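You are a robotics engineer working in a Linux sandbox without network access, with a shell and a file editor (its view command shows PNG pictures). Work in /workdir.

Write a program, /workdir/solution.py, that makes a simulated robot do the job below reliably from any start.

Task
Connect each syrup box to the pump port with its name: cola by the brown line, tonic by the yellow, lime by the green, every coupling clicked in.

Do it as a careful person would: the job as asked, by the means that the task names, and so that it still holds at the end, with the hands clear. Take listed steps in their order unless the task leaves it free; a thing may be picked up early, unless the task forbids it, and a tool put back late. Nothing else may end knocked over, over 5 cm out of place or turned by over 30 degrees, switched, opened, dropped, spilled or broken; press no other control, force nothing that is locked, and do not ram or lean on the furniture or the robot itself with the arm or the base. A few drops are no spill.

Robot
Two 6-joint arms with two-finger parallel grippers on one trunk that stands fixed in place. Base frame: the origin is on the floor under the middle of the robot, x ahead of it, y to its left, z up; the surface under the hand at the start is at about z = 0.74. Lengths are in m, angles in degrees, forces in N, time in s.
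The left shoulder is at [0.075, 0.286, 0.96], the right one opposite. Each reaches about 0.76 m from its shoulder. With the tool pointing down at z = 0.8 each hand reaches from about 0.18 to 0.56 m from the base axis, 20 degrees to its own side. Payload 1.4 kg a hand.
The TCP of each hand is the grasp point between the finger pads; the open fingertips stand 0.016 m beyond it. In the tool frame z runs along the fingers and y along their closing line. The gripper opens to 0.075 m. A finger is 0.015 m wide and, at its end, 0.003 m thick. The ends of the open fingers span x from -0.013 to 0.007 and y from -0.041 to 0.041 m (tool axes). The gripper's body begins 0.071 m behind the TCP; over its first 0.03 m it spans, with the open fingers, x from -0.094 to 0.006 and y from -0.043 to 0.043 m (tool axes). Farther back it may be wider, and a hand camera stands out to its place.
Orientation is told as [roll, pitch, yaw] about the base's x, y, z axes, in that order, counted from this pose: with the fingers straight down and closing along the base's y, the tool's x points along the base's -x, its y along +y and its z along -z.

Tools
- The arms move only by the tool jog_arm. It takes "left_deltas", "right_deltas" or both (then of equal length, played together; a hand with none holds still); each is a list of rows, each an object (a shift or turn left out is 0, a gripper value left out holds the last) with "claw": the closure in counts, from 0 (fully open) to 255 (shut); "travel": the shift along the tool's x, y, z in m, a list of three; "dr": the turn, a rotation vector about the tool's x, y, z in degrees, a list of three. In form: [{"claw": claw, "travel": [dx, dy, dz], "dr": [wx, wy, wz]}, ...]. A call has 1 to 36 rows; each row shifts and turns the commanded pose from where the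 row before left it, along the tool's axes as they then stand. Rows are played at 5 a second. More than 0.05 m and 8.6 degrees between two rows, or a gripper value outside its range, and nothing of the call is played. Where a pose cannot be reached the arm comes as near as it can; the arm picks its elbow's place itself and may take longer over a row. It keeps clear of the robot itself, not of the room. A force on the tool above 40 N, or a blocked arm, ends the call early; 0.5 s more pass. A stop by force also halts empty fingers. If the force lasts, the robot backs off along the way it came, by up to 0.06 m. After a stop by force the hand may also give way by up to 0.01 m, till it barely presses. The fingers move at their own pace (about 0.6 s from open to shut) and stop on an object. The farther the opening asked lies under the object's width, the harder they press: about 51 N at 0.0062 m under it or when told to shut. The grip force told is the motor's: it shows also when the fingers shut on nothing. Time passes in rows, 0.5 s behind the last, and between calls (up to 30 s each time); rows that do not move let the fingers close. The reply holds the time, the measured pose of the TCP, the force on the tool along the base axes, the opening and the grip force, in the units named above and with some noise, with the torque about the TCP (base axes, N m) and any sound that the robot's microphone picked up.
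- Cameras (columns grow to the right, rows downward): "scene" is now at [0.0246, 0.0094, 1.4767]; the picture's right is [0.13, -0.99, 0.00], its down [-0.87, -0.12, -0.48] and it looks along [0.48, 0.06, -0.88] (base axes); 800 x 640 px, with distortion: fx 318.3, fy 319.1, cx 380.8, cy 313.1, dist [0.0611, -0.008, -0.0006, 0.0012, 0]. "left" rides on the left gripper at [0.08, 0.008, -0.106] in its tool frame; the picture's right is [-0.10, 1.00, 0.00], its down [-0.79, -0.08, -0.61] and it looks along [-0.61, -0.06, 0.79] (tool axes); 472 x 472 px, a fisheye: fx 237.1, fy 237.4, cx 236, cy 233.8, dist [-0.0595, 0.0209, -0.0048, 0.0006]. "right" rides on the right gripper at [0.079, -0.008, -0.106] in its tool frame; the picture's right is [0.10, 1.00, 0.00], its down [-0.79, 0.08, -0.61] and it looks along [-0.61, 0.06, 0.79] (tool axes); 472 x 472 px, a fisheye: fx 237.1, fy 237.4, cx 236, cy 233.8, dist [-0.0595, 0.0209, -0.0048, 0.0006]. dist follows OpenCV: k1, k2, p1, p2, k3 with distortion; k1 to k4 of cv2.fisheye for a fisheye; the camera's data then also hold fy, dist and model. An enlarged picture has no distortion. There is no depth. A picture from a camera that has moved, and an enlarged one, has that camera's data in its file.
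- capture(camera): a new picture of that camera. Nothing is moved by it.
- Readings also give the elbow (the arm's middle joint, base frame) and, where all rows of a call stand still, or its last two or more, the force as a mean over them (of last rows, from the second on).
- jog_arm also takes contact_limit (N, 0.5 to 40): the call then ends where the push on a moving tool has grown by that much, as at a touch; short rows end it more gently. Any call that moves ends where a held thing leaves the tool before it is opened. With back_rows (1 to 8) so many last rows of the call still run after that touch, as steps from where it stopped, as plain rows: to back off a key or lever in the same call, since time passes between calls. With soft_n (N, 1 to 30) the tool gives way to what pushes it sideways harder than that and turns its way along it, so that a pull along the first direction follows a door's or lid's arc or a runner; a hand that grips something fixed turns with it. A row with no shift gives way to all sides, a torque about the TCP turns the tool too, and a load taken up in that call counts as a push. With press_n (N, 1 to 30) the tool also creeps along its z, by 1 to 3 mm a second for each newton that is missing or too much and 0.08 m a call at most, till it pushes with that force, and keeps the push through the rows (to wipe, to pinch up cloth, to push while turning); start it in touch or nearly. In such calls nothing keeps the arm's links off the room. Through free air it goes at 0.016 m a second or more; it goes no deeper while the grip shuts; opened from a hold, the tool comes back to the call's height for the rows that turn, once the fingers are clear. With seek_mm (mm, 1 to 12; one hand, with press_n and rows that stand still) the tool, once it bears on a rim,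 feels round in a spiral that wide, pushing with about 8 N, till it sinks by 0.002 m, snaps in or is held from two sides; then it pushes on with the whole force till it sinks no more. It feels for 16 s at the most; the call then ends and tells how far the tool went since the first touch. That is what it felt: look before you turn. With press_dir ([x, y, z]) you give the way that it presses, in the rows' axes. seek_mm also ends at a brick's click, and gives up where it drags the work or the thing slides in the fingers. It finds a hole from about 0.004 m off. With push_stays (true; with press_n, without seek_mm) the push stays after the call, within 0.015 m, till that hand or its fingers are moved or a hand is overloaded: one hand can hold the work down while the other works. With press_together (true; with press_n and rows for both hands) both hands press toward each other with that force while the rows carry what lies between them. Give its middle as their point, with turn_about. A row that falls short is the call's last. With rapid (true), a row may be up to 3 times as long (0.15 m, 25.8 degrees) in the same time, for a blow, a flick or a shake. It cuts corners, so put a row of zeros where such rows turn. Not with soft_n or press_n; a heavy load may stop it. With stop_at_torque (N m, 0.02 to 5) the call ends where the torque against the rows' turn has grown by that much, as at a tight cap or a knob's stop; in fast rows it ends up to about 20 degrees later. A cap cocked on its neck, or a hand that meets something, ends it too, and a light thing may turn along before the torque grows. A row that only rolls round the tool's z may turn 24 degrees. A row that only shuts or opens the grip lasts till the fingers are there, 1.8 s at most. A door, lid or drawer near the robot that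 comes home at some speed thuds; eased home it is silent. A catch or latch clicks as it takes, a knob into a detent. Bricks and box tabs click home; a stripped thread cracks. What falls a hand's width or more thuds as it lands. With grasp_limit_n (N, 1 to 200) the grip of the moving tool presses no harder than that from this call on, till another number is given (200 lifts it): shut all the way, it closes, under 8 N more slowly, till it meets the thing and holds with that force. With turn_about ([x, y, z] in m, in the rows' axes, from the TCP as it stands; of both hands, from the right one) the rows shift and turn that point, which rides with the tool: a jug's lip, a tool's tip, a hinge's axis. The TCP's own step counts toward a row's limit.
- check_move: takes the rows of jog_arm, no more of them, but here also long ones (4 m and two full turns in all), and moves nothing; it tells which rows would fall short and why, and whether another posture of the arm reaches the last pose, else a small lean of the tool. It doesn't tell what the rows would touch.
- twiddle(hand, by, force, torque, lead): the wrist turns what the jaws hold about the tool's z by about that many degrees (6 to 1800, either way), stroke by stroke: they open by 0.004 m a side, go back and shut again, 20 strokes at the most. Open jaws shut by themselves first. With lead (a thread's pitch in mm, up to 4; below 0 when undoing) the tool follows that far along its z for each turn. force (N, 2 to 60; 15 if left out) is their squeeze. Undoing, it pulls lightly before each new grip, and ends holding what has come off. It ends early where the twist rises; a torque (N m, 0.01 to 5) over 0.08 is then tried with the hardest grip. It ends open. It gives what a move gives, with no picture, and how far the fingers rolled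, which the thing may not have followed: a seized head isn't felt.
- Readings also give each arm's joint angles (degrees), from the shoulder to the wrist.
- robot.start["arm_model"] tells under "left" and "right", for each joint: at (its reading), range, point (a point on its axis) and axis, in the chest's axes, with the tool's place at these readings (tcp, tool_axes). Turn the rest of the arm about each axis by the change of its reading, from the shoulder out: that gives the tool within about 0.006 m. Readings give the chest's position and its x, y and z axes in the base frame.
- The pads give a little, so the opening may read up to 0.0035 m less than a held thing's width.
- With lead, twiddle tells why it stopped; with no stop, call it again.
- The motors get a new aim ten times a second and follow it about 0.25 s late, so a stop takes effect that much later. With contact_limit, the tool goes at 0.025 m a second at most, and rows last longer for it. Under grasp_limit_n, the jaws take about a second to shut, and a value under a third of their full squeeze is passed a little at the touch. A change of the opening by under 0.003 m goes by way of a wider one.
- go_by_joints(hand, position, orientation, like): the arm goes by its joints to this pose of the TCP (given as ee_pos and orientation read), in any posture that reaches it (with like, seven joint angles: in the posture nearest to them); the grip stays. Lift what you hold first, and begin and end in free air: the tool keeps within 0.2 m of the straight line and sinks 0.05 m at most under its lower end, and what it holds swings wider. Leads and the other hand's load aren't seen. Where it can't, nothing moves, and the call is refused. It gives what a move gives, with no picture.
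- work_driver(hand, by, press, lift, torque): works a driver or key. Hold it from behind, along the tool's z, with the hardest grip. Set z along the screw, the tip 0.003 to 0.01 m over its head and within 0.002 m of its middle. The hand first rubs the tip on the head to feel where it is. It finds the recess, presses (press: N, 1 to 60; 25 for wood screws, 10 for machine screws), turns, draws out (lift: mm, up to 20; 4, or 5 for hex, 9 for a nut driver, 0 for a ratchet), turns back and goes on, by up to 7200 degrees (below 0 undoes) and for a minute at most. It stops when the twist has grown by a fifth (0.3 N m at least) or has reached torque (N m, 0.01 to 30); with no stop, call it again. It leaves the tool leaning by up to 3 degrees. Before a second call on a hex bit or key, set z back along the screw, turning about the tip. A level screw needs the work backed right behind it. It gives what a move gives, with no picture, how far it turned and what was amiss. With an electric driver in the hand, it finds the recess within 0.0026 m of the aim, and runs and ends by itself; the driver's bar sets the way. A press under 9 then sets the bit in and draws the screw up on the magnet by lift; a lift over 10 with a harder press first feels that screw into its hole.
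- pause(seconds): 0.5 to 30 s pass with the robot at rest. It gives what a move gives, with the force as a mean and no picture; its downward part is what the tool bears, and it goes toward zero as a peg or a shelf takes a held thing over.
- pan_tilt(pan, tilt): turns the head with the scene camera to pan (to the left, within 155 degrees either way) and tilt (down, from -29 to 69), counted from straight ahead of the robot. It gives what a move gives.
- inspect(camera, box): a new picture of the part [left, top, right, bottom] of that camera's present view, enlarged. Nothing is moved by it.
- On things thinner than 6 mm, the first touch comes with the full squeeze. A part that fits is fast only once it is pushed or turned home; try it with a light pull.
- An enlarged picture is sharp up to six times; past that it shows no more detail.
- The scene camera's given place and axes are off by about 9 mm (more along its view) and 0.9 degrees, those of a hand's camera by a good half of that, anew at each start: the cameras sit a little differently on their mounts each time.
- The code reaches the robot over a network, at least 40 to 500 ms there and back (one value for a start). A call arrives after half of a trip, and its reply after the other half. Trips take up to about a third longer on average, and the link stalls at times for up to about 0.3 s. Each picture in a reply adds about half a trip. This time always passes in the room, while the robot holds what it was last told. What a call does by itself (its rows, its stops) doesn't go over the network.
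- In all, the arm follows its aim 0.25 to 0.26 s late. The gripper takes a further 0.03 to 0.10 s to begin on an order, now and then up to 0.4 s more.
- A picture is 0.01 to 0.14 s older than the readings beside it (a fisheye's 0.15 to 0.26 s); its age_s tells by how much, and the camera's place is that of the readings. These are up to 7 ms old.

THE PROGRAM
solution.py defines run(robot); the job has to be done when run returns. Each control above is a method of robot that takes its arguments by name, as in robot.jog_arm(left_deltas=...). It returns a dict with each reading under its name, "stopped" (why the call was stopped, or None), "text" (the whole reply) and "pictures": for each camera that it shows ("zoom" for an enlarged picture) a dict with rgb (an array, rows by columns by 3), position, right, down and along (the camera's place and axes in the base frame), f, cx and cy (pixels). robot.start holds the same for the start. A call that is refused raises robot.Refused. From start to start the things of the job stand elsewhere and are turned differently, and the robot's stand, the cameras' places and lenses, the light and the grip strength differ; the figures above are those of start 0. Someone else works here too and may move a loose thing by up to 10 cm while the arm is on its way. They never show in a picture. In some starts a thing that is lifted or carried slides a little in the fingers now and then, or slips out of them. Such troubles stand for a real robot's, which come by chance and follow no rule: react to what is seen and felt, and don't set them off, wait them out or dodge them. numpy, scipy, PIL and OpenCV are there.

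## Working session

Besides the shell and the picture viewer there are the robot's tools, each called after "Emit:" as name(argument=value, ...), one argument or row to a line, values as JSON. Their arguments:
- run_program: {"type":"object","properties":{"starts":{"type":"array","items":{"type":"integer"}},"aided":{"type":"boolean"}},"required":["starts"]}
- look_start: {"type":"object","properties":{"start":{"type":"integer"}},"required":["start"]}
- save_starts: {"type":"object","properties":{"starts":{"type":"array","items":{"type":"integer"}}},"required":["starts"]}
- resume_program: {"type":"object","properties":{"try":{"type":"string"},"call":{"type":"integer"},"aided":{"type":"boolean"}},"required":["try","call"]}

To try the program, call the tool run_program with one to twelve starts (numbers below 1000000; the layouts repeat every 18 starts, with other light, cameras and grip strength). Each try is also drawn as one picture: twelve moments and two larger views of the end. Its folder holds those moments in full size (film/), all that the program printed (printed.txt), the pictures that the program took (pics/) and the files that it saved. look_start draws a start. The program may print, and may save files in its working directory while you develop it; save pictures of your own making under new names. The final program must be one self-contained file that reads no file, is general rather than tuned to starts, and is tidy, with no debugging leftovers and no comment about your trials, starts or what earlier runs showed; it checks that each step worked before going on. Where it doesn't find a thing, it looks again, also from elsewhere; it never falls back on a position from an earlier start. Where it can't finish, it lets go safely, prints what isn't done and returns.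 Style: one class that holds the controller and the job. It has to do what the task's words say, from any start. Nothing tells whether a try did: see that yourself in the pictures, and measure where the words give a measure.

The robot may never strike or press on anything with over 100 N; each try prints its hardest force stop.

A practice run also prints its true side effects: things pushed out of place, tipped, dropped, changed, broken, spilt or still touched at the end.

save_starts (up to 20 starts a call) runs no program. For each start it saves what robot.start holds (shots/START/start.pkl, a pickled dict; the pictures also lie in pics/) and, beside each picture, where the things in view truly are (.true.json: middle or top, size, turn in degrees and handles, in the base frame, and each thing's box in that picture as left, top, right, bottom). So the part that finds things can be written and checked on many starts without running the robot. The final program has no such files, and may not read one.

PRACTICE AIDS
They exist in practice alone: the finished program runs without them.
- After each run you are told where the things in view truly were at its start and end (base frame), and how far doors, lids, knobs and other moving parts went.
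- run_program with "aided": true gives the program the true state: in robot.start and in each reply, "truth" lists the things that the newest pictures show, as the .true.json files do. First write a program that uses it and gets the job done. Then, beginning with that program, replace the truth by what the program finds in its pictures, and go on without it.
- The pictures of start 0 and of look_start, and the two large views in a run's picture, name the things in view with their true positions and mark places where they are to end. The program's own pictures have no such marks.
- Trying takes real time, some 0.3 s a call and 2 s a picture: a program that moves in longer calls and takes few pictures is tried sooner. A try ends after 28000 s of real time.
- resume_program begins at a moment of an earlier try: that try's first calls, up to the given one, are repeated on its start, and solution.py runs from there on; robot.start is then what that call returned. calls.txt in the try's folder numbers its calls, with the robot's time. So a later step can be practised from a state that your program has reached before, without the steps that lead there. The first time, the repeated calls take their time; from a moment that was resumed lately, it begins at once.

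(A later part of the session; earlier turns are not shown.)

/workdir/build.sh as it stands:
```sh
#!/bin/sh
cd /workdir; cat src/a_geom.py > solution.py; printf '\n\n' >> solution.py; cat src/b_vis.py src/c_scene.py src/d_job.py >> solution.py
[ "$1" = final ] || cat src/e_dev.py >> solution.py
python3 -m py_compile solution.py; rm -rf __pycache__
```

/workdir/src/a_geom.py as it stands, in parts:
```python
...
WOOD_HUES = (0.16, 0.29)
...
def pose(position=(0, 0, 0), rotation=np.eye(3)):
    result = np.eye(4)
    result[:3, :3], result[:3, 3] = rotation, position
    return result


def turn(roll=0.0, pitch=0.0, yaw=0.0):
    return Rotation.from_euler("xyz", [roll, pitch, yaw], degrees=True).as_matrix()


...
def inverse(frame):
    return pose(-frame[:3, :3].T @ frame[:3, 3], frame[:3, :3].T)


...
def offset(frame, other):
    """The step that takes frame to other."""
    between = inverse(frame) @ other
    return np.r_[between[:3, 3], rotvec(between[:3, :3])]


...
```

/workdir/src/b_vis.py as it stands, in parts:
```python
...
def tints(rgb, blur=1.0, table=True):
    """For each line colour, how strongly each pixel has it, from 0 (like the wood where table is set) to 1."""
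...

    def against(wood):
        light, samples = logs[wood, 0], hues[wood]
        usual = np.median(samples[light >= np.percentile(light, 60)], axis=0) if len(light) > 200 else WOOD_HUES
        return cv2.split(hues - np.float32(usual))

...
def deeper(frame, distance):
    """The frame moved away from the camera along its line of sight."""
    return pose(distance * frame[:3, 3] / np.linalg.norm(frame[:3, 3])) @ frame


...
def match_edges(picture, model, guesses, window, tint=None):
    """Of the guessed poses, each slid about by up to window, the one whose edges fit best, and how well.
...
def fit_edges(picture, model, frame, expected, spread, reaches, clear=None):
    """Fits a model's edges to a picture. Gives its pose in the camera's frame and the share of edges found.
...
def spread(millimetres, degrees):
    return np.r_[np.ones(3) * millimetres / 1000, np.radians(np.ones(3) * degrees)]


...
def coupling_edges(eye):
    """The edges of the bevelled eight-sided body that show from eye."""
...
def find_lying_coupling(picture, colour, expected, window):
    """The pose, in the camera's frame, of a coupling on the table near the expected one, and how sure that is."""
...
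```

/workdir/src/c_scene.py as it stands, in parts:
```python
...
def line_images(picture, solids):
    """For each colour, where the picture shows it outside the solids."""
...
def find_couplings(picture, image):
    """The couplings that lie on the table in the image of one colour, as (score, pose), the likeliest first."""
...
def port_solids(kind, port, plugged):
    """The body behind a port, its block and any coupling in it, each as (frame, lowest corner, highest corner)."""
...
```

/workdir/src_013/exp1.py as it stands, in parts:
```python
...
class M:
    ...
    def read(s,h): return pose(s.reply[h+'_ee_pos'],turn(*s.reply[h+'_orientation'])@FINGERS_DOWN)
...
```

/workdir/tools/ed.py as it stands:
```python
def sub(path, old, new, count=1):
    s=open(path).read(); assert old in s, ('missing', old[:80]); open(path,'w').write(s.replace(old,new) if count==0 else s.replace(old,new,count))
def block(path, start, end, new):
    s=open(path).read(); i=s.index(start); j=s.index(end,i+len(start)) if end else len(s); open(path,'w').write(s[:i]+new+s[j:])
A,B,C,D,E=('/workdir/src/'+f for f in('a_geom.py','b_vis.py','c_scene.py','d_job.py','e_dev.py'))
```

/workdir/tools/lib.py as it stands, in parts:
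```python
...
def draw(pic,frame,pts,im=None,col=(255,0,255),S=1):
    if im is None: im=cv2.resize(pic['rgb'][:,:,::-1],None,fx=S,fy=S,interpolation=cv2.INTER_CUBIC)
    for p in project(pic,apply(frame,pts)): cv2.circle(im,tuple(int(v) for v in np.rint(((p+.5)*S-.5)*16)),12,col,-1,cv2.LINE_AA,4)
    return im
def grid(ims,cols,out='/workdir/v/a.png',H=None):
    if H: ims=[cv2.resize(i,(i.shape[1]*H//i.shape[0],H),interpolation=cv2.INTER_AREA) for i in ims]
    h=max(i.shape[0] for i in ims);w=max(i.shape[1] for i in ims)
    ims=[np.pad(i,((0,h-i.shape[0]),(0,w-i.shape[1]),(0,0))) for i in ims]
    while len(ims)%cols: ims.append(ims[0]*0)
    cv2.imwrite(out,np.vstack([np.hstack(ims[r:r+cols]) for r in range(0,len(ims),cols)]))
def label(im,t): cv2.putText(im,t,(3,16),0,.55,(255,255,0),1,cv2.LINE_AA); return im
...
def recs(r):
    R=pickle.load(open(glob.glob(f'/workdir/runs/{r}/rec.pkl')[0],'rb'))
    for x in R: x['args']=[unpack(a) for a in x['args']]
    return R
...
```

```bash
cd /workdir; cat > tools/t20.py <<'EOF'
# overview: couplings in all recorded overview pictures, with the new line images; close looks with the new matcher
exec(open('/workdir/tools/lib.py').read())
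from multiprocessing import Pool
cv2.setNumThreads(1)
def job(r):
    R=recs(r); out=[]; ports={}
    for x in R[:2]:
        for f,k,n,p in x['out']:
            if f>.7: ports[k,n]=p
    solids=[s for k,p in ports.items() for s in port_solids(k[0],p,False)]; lim=max(p[0,3] for p in ports.values())+.04
    X=[x for x in R if x['fn']=='find_couplings']
    pic=X[0]['args'][0]; L=line_images(pic,solids)
    txt=f"{r[4:]:8s}"+' | '.join(k[0]+' '+' '.join(f'{s:.2f}' for s,p in [e for e in find_couplings(pic,L[k]) if e[1][0,3]<lim][:4]) for k in L)
    close=[]
    for i,x in enumerate(R):
        if x['fn']=='find_lying_coupling' and x['args'][3]<.01 and i%2==0 and x['out'][2]>.5:
            o=find_lying_coupling(*x['args']); close.append((o[1],o[2],x['out'][1],x['out'][2],1e3*np.linalg.norm(offset(o[0],x['out'][0])[:3])))
    return txt,close
with Pool(2) as p: res=p.map(job,[d.split('/')[-1] for d in sorted(glob.glob('/workdir/runs/013_*'))],1)
print('\n'.join(r[0] for r in res)); a=np.array(sum((r[1] for r in res),[])); print(len(a)); print(np.percentile(a,[0,2,10,50,90,100],axis=0).round(2))
EOF
time python3 tools/t20.py
```

```text
start0  g 0.99 0.98 0.15 | b 0.95 0.95 0.23 0.22 | y 1.01 1.00 0.29 0.27
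start11 g 1.00 0.97 0.23 0.22 | b 0.96 0.90 0.28 0.24 | y 1.01 1.00 0.31 0.30
start14 g 0.96 0.88 | b 0.97 0.95 | y 1.00 0.71 0.24 0.20
start16 g 1.00 0.95 0.22 0.18 | b 0.96 0.94 0.34 0.25 | y 1.00 0.99 0.31 0.27
start17 g 1.00 0.99 0.19 0.18 | b 0.98 0.93 0.28 0.27 | y 1.01 0.99 0.28 0.26
start18 g 0.99 0.98 0.22 0.20 | b 0.98 0.96 0.24 0.20 | y 1.01 1.00 0.32 0.25
start3  g 0.99 0.98 | b  | y 1.00 1.00 0.27 0.26
start36 g 0.99 0.99 0.23 0.19 | b 0.96 0.91 0.21 0.21 | y 1.01 1.00 0.30 0.29
start5  g 1.00 0.98 0.20 0.19 | b 0.97 0.94 0.22 0.19 | y 1.00 0.99 0.33 0.30
start54 g 0.95 0.93 | b 1.00 0.98 | y 1.01 1.00 0.26 0.20
start7  g 1.00 0.99 0.19 0.18 | b 0.98 0.97 0.21 | y 1.01 1.00 0.29 0.28
start9  g 0.99 0.96 0.28 0.24 | b 0.98 0.94 0.26 0.23 | y 1.00 0.97 0.36 0.33
170
[[ 0.36  0.22  0.31  0.69  0.  ]
 [ 0.38  0.38  0.36  0.75  0.  ]
 [ 0.42  0.76  0.41  0.8   0.  ]
 [ 0.54  0.86  0.49  0.87  0.01]
 [ 0.61  0.91  0.56  0.91  0.11]
 [ 0.67  0.94  0.61  0.94 10.25]]
real	0m57.690s
user	1m39.407s
sys	0m3.775s
```

```bash
cd /workdir; cat > tools/t21.py <<'EOF'
exec(open('/workdir/tools/lib.py').read())
ims=[]
for r in sys.argv[1:]:
    R=recs(r); ports={}
    for x in R[:2]:
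        for f,k,n,p in x['out']:
            if f>.7: ports[k,n]=p
    solids=[s for k,p in ports.items() for s in port_solids(k[0],p,False)]
    pic=[x for x in R if x['fn']=='find_couplings'][0]['args'][0]; L=line_images(pic,solids)
    ims+=[pic['rgb'][100:500,:,::-1],np.uint8(255*np.dstack([L[k] for k in ('yellow','green','brown')]))[100:500]]
grid(ims,2)
EOF
python3 tools/t21.py 013_start3 013_start14
```

```text
(no output)
```

View /workdir/v/a.png

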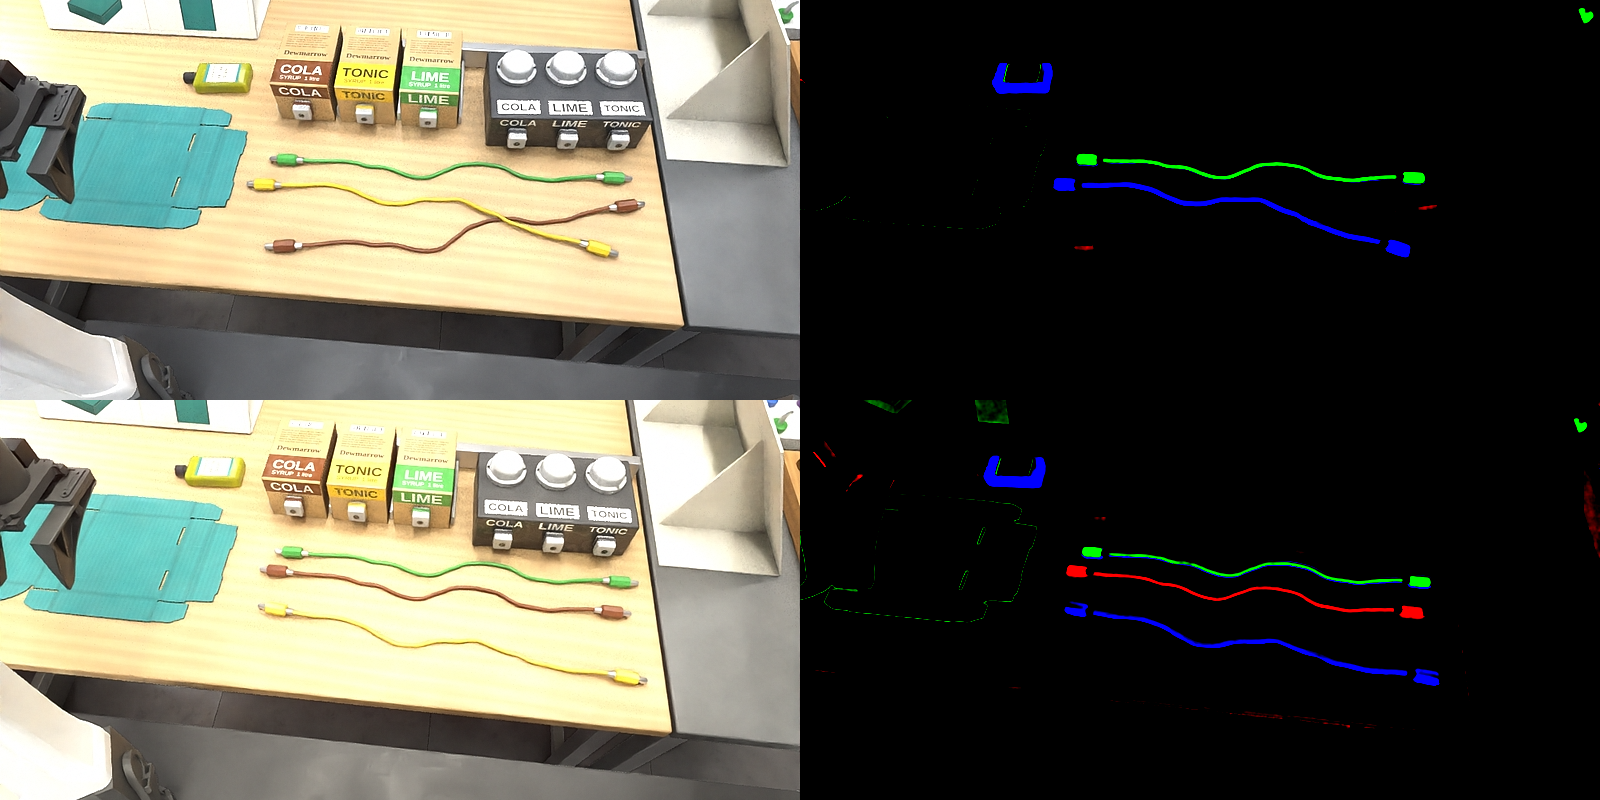

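```bash
cd /workdir; cat > /tmp/e1.py <<'EOF'
exec(open('/workdir/tools/ed.py').read())
sub(B,'''    def against(wood):
        light, samples = logs[wood, 0], hues[wood]
        usual = np.median(samples[light >= np.percentile(light, 60)], axis=0) if len(light) > 200 else WOOD_HUES
''','''    def against(part):
        light, enough = logs[part, 0], part.sum() > 200 + 0.1 * wood.sum()
        usual = np.median(hues[part][light >= np.percentile(light, 60)], axis=0) if enough else WOOD_HUES
''')
sub('/workdir/tools/t20.py',"close.append((o[1],o[2],x['out'][1],x['out'][2],1e3*np.linalg.norm(offset(o[0],x['out'][0])[:3])))","close.append((o[1],o[2],x['out'][1],x['out'][2],1e3*np.linalg.norm(offset(o[0],x['out'][0])[:3])))\n            if o[2]<.6 or close[-1][4]>2: txt+=f' #{i} {np.round(close[-1],2)}'")
EOF
python3 /tmp/e1.py; python3 tools/t20.py
```

```text
start0  g 0.99 0.98 0.15 | b 0.95 0.95 0.23 0.22 | y 1.01 1.00 0.29 0.27
start11 g 1.00 0.97 0.23 0.22 | b 0.96 0.90 0.28 0.24 | y 1.01 1.00 0.31 0.30 #70 [0.39 0.33 0.59 0.84 8.07]
start14 g 0.96 0.88 | b 0.97 0.95 | y 1.00 0.71 0.24 0.20 #44 [0.49 0.39 0.39 0.72 4.51]
start16 g 1.00 0.95 0.22 0.18 | b 0.93 0.90 0.31 0.25 | y 1.00 0.99 0.31 0.27 #18 [ 0.52  0.41  0.38  0.81 10.25] #128 [0.42 0.22 0.39 0.76 3.89]
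start17 g 1.00 0.99 0.19 0.18 | b 0.98 0.93 0.28 0.27 | y 1.01 0.99 0.28 0.26 #54 [0.5  0.46 0.44 0.89 2.99]
start18 g 0.99 0.98 0.22 0.20 | b 0.98 0.96 0.24 0.20 | y 1.01 1.00 0.32 0.25
start3  g 0.99 0.98 | b 0.93 0.92 | y 1.00 1.00 0.27 0.26
start36 g 0.99 0.99 0.23 0.19 | b 0.96 0.91 0.21 0.21 | y 1.01 1.00 0.30 0.29 #38 [0.48 0.6  0.39 0.84 0.7 ] #74 [0.43 0.43 0.48 0.87 2.2 ] #80 [0.38 0.38 0.49 0.89 3.05]
start5  g 1.00 0.98 0.20 0.19 | b 0.97 0.94 0.22 0.19 | y 1.00 0.99 0.33 0.30
start54 g 0.95 0.93 | b 1.00 0.98 | y 1.01 1.00 0.26 0.20
start7  g 1.00 0.99 0.19 0.18 | b 0.98 0.97 0.21 | y 1.01 1.00 0.29 0.28
start9  g 0.99 0.96 0.28 0.24 | b 0.98 0.94 0.26 0.23 | y 1.00 0.97 0.36 0.33 #118 [0.52 0.45 0.41 0.83 5.54] #126 [0.52 0.38 0.31 0.8  3.6 ]
170
[[ 0.36  0.22  0.31  0.69  0.  ]
 [ 0.38  0.38  0.36  0.75  0.  ]
 [ 0.42  0.76  0.41  0.8   0.  ]
 [ 0.54  0.86  0.49  0.87  0.01]
 [ 0.61  0.91  0.56  0.91  0.11]
 [ 0.67  0.94  0.61  0.94 10.25]]
```

```bash
cd /workdir; cat > tools/t22.py <<'EOF'
exec(open('/workdir/tools/lib.py').read())
ims=[]
for r,i in ((11,70),(14,44),(16,18),(16,128),(17,54),(36,80),(9,118),(9,126)):
    x=recs(f'013_start{r}')[i]; pic=x['args'][0]; o=find_lying_coupling(*x['args']); f=o[0]
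    im=draw(pic,f,coupling_edges(inverse(f)[:3,3])[0]); t=tints(pic['rgb'],1.5)[x['args'][1]]
    print(r,i,x['args'][1],(offset(x['args'][2],x['out'][0])*[1e3,1e3,1e3,57,57,57]).round(1),(offset(x['args'][2],f)*[1e3,1e3,1e3,57,57,57]).round(1))
    im[-150:,:150]=cv2.resize(np.uint8(255*t),(150,150))[...,None]
    ims.append(label(im,f'{r} #{i}'))
grid(ims,4,H=400)
EOF
python3 tools/t22.py
```

```text
11 70 brown [ 0.   0.3  0.1  0.1  0.1 -0.1] [ 5.2  0.5 -6.1  0.6  0.2  3.5]
14 44 yellow [ 0.5  1.6  1.1 -0.   0.6 -0.3] [ 4.2  3.6 -0.5 -0.1 -0.6 -4.8]
16 18 green [-2.4 -1.7  0.7 -0.1  3.4  1.2] [ 6.2  1.7 -3.8 -0.3 -1.3 -4.5]
16 128 brown [-9.2 -2.1  7.4 -7.3 -1.7 -0.8] [-6.4 -2.   4.7 -0.7 -1.4 -5. ]
17 54 yellow [-1.9 -0.5  1.1  0.3  0.2 -2.1] [ 0.5  0.1 -0.6 -0.2 -0.7 -6.1]
36 80 brown [-3.4  5.3  0.1  0.4  0.5 -0.1] [-4.   5.1 -2.9  0.4  0.7 -1.2]
9 118 yellow [ 0.5 -5.6  2.7  0.5 -0.2 -3.9] [ 5.7 -5.6  0.7 -0.4 -1.4 -2.5]
9 126 yellow [ 0.4 -2.3 -0.4  6.2  4.3 -4. ] [ 3.2 -2.8 -2.6  1.1  0.2 -1.5]
```

View /workdir/v/a.png

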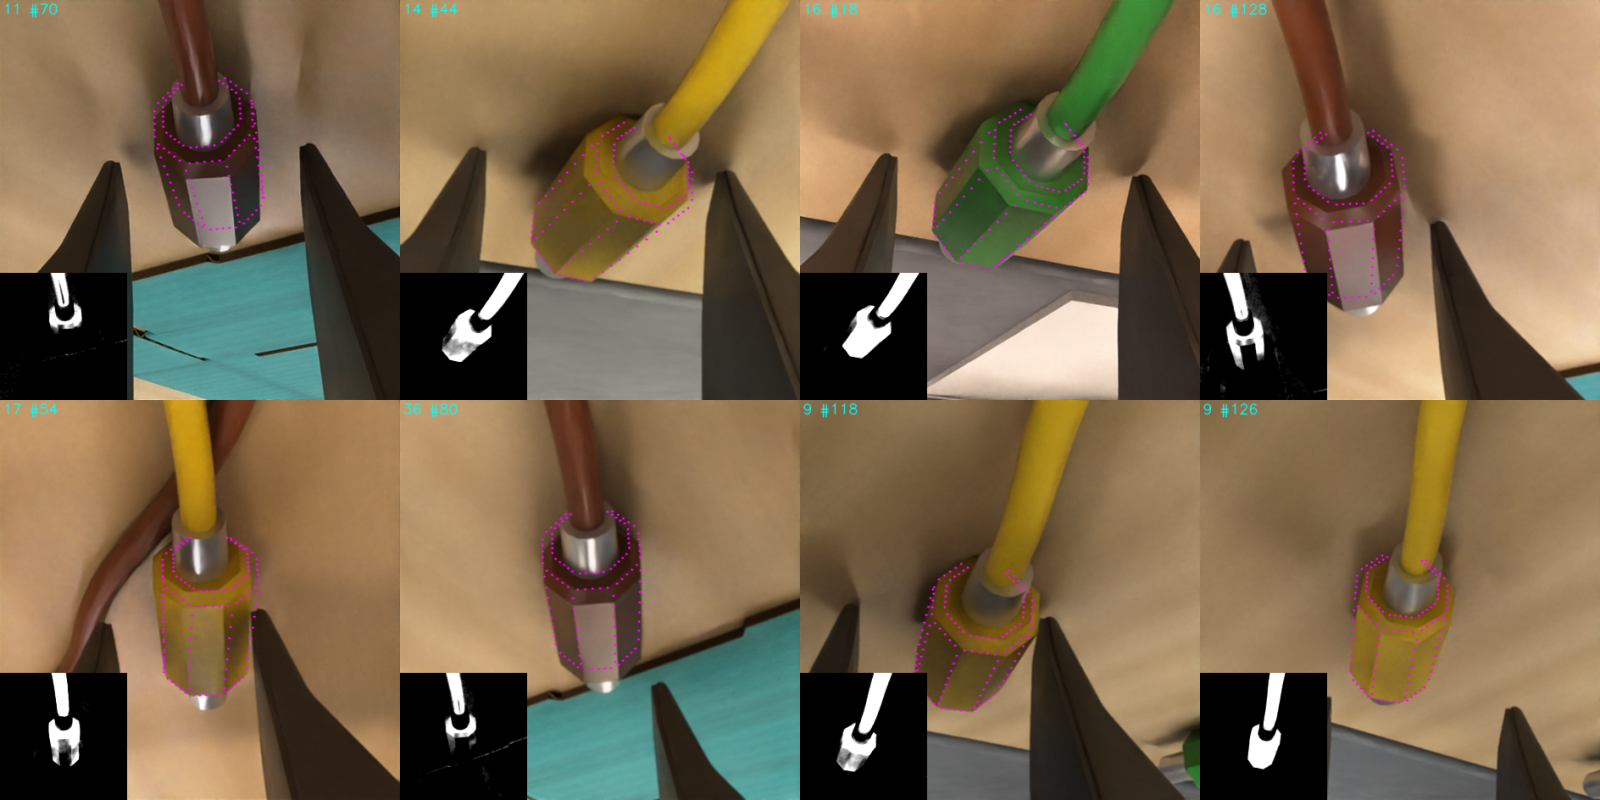

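```bash
cd /workdir; cat > /tmp/e1.py <<'EOF'
exec(open('/workdir/tools/ed.py').read())
block(B,'def find_lying_coupling(','# ---------------------------------------------------------------- the fingers','''def fit_coupling(picture, tint, guesses, window, freedom):
    """The best fit of a coupling from the guessed poses, how well its colour and outline match, the share of edges found."""
    matches = [match_edges(picture, coupling_edges, guesses, window, image) for image in (tint, None)]
    fits = [fit_edges(picture, coupling_edges, frame, frame, freedom, (5, 4, 3, 2, 2)) for frame, _ in matches]
    frame, found = max(fits, key=lambda fit: fit[1])
    return frame, matches[0][1], found


def find_lying_coupling(picture, colour, expected, window):
    """The pose, in the camera's frame, of a coupling on the table near the expected one, and how sure that is."""
    def guesses(yaws, depths):
        return [deeper(expected @ pose(rotation=turn(yaw=yaw)), depth) for yaw in yaws for depth in depths]

    tint = tints(picture["rgb"], 1.5)[colour]
    if window > 0.01:
        expected, _ = match_edges(picture, coupling_edges, guesses((0, -9, 9, -18, 18), (0, -0.015, 0.015, -0.03, 0.03, 0.045)), window, tint)
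    return fit_coupling(picture, tint, guesses((0, -5, 5), (0, -0.006, 0.006)), 0.008, spread(10, [3, 3, 6]))


def find_held_coupling(picture, colour, expected, window):
    """The pose, in the camera's frame, of a coupling between the fingers, and how sure that is."""
    guesses = [deeper(expected @ pose(rotation=turn(pitch=pitch)), depth)
               for pitch in (range(-9, 10, 3) if window < 0.008 else range(-28, 29, 4)) for depth in (0, -0.8 * window, 0.8 * window)]
    return fit_coupling(picture, tints(picture["rgb"], 1.5)[colour], guesses, window, spread(5, [2, 4, 2]))


''')
EOF
python3 /tmp/e1.py; python3 tools/t20.py | tail -19 | cut -c1-8,70-; python3 tools/t18.py | head -9;  ./build.sh
```

```text
start0  .27
start11 .31 0.30
start14 
start16 .31 0.27
start17 .28 0.26
start18 .32 0.25
start3  
start36 .30 0.29 #38 [0.48 0.6  0.39 0.84 0.7 ]
start5  .33 0.30
start54 
start7  .28
start9  .36 0.33 #126 [0.52 0.38 0.31 0.8  3.6 ]
170
[[0.36 0
 [0.38 0
 [0.42 0
 [0.54 0
 [0.61 0
 [0.67 0
h 69
[[ 0.18  0.28  0.11  0.2  -0.75 -5.33 -1.15 -0.49 -4.63 -2.64  0.54]
 [ 0.51  0.68  0.47  0.69 -0.18 -0.17 -0.46 -0.17 -2.9  -0.57  0.55]
 [ 0.57  0.75  0.51  0.74 -0.04 -0.   -0.   -0.   -0.01 -0.    0.58]
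 [ 0.61  0.8   0.54  0.8   0.    0.    0.    0.    0.    0.    0.61]
 [ 0.63  0.83  0.56  0.82  0.01  0.    0.02  0.01  0.01  0.    0.64]
 [ 0.66  0.86  0.59  0.86  0.3   0.09  1.2   0.43  1.59  0.27  0.7 ]
 [ 0.67  0.88  0.63  0.88  4.57  0.38  3.46  0.81  4.39  1.05  0.73]]
s 58
```

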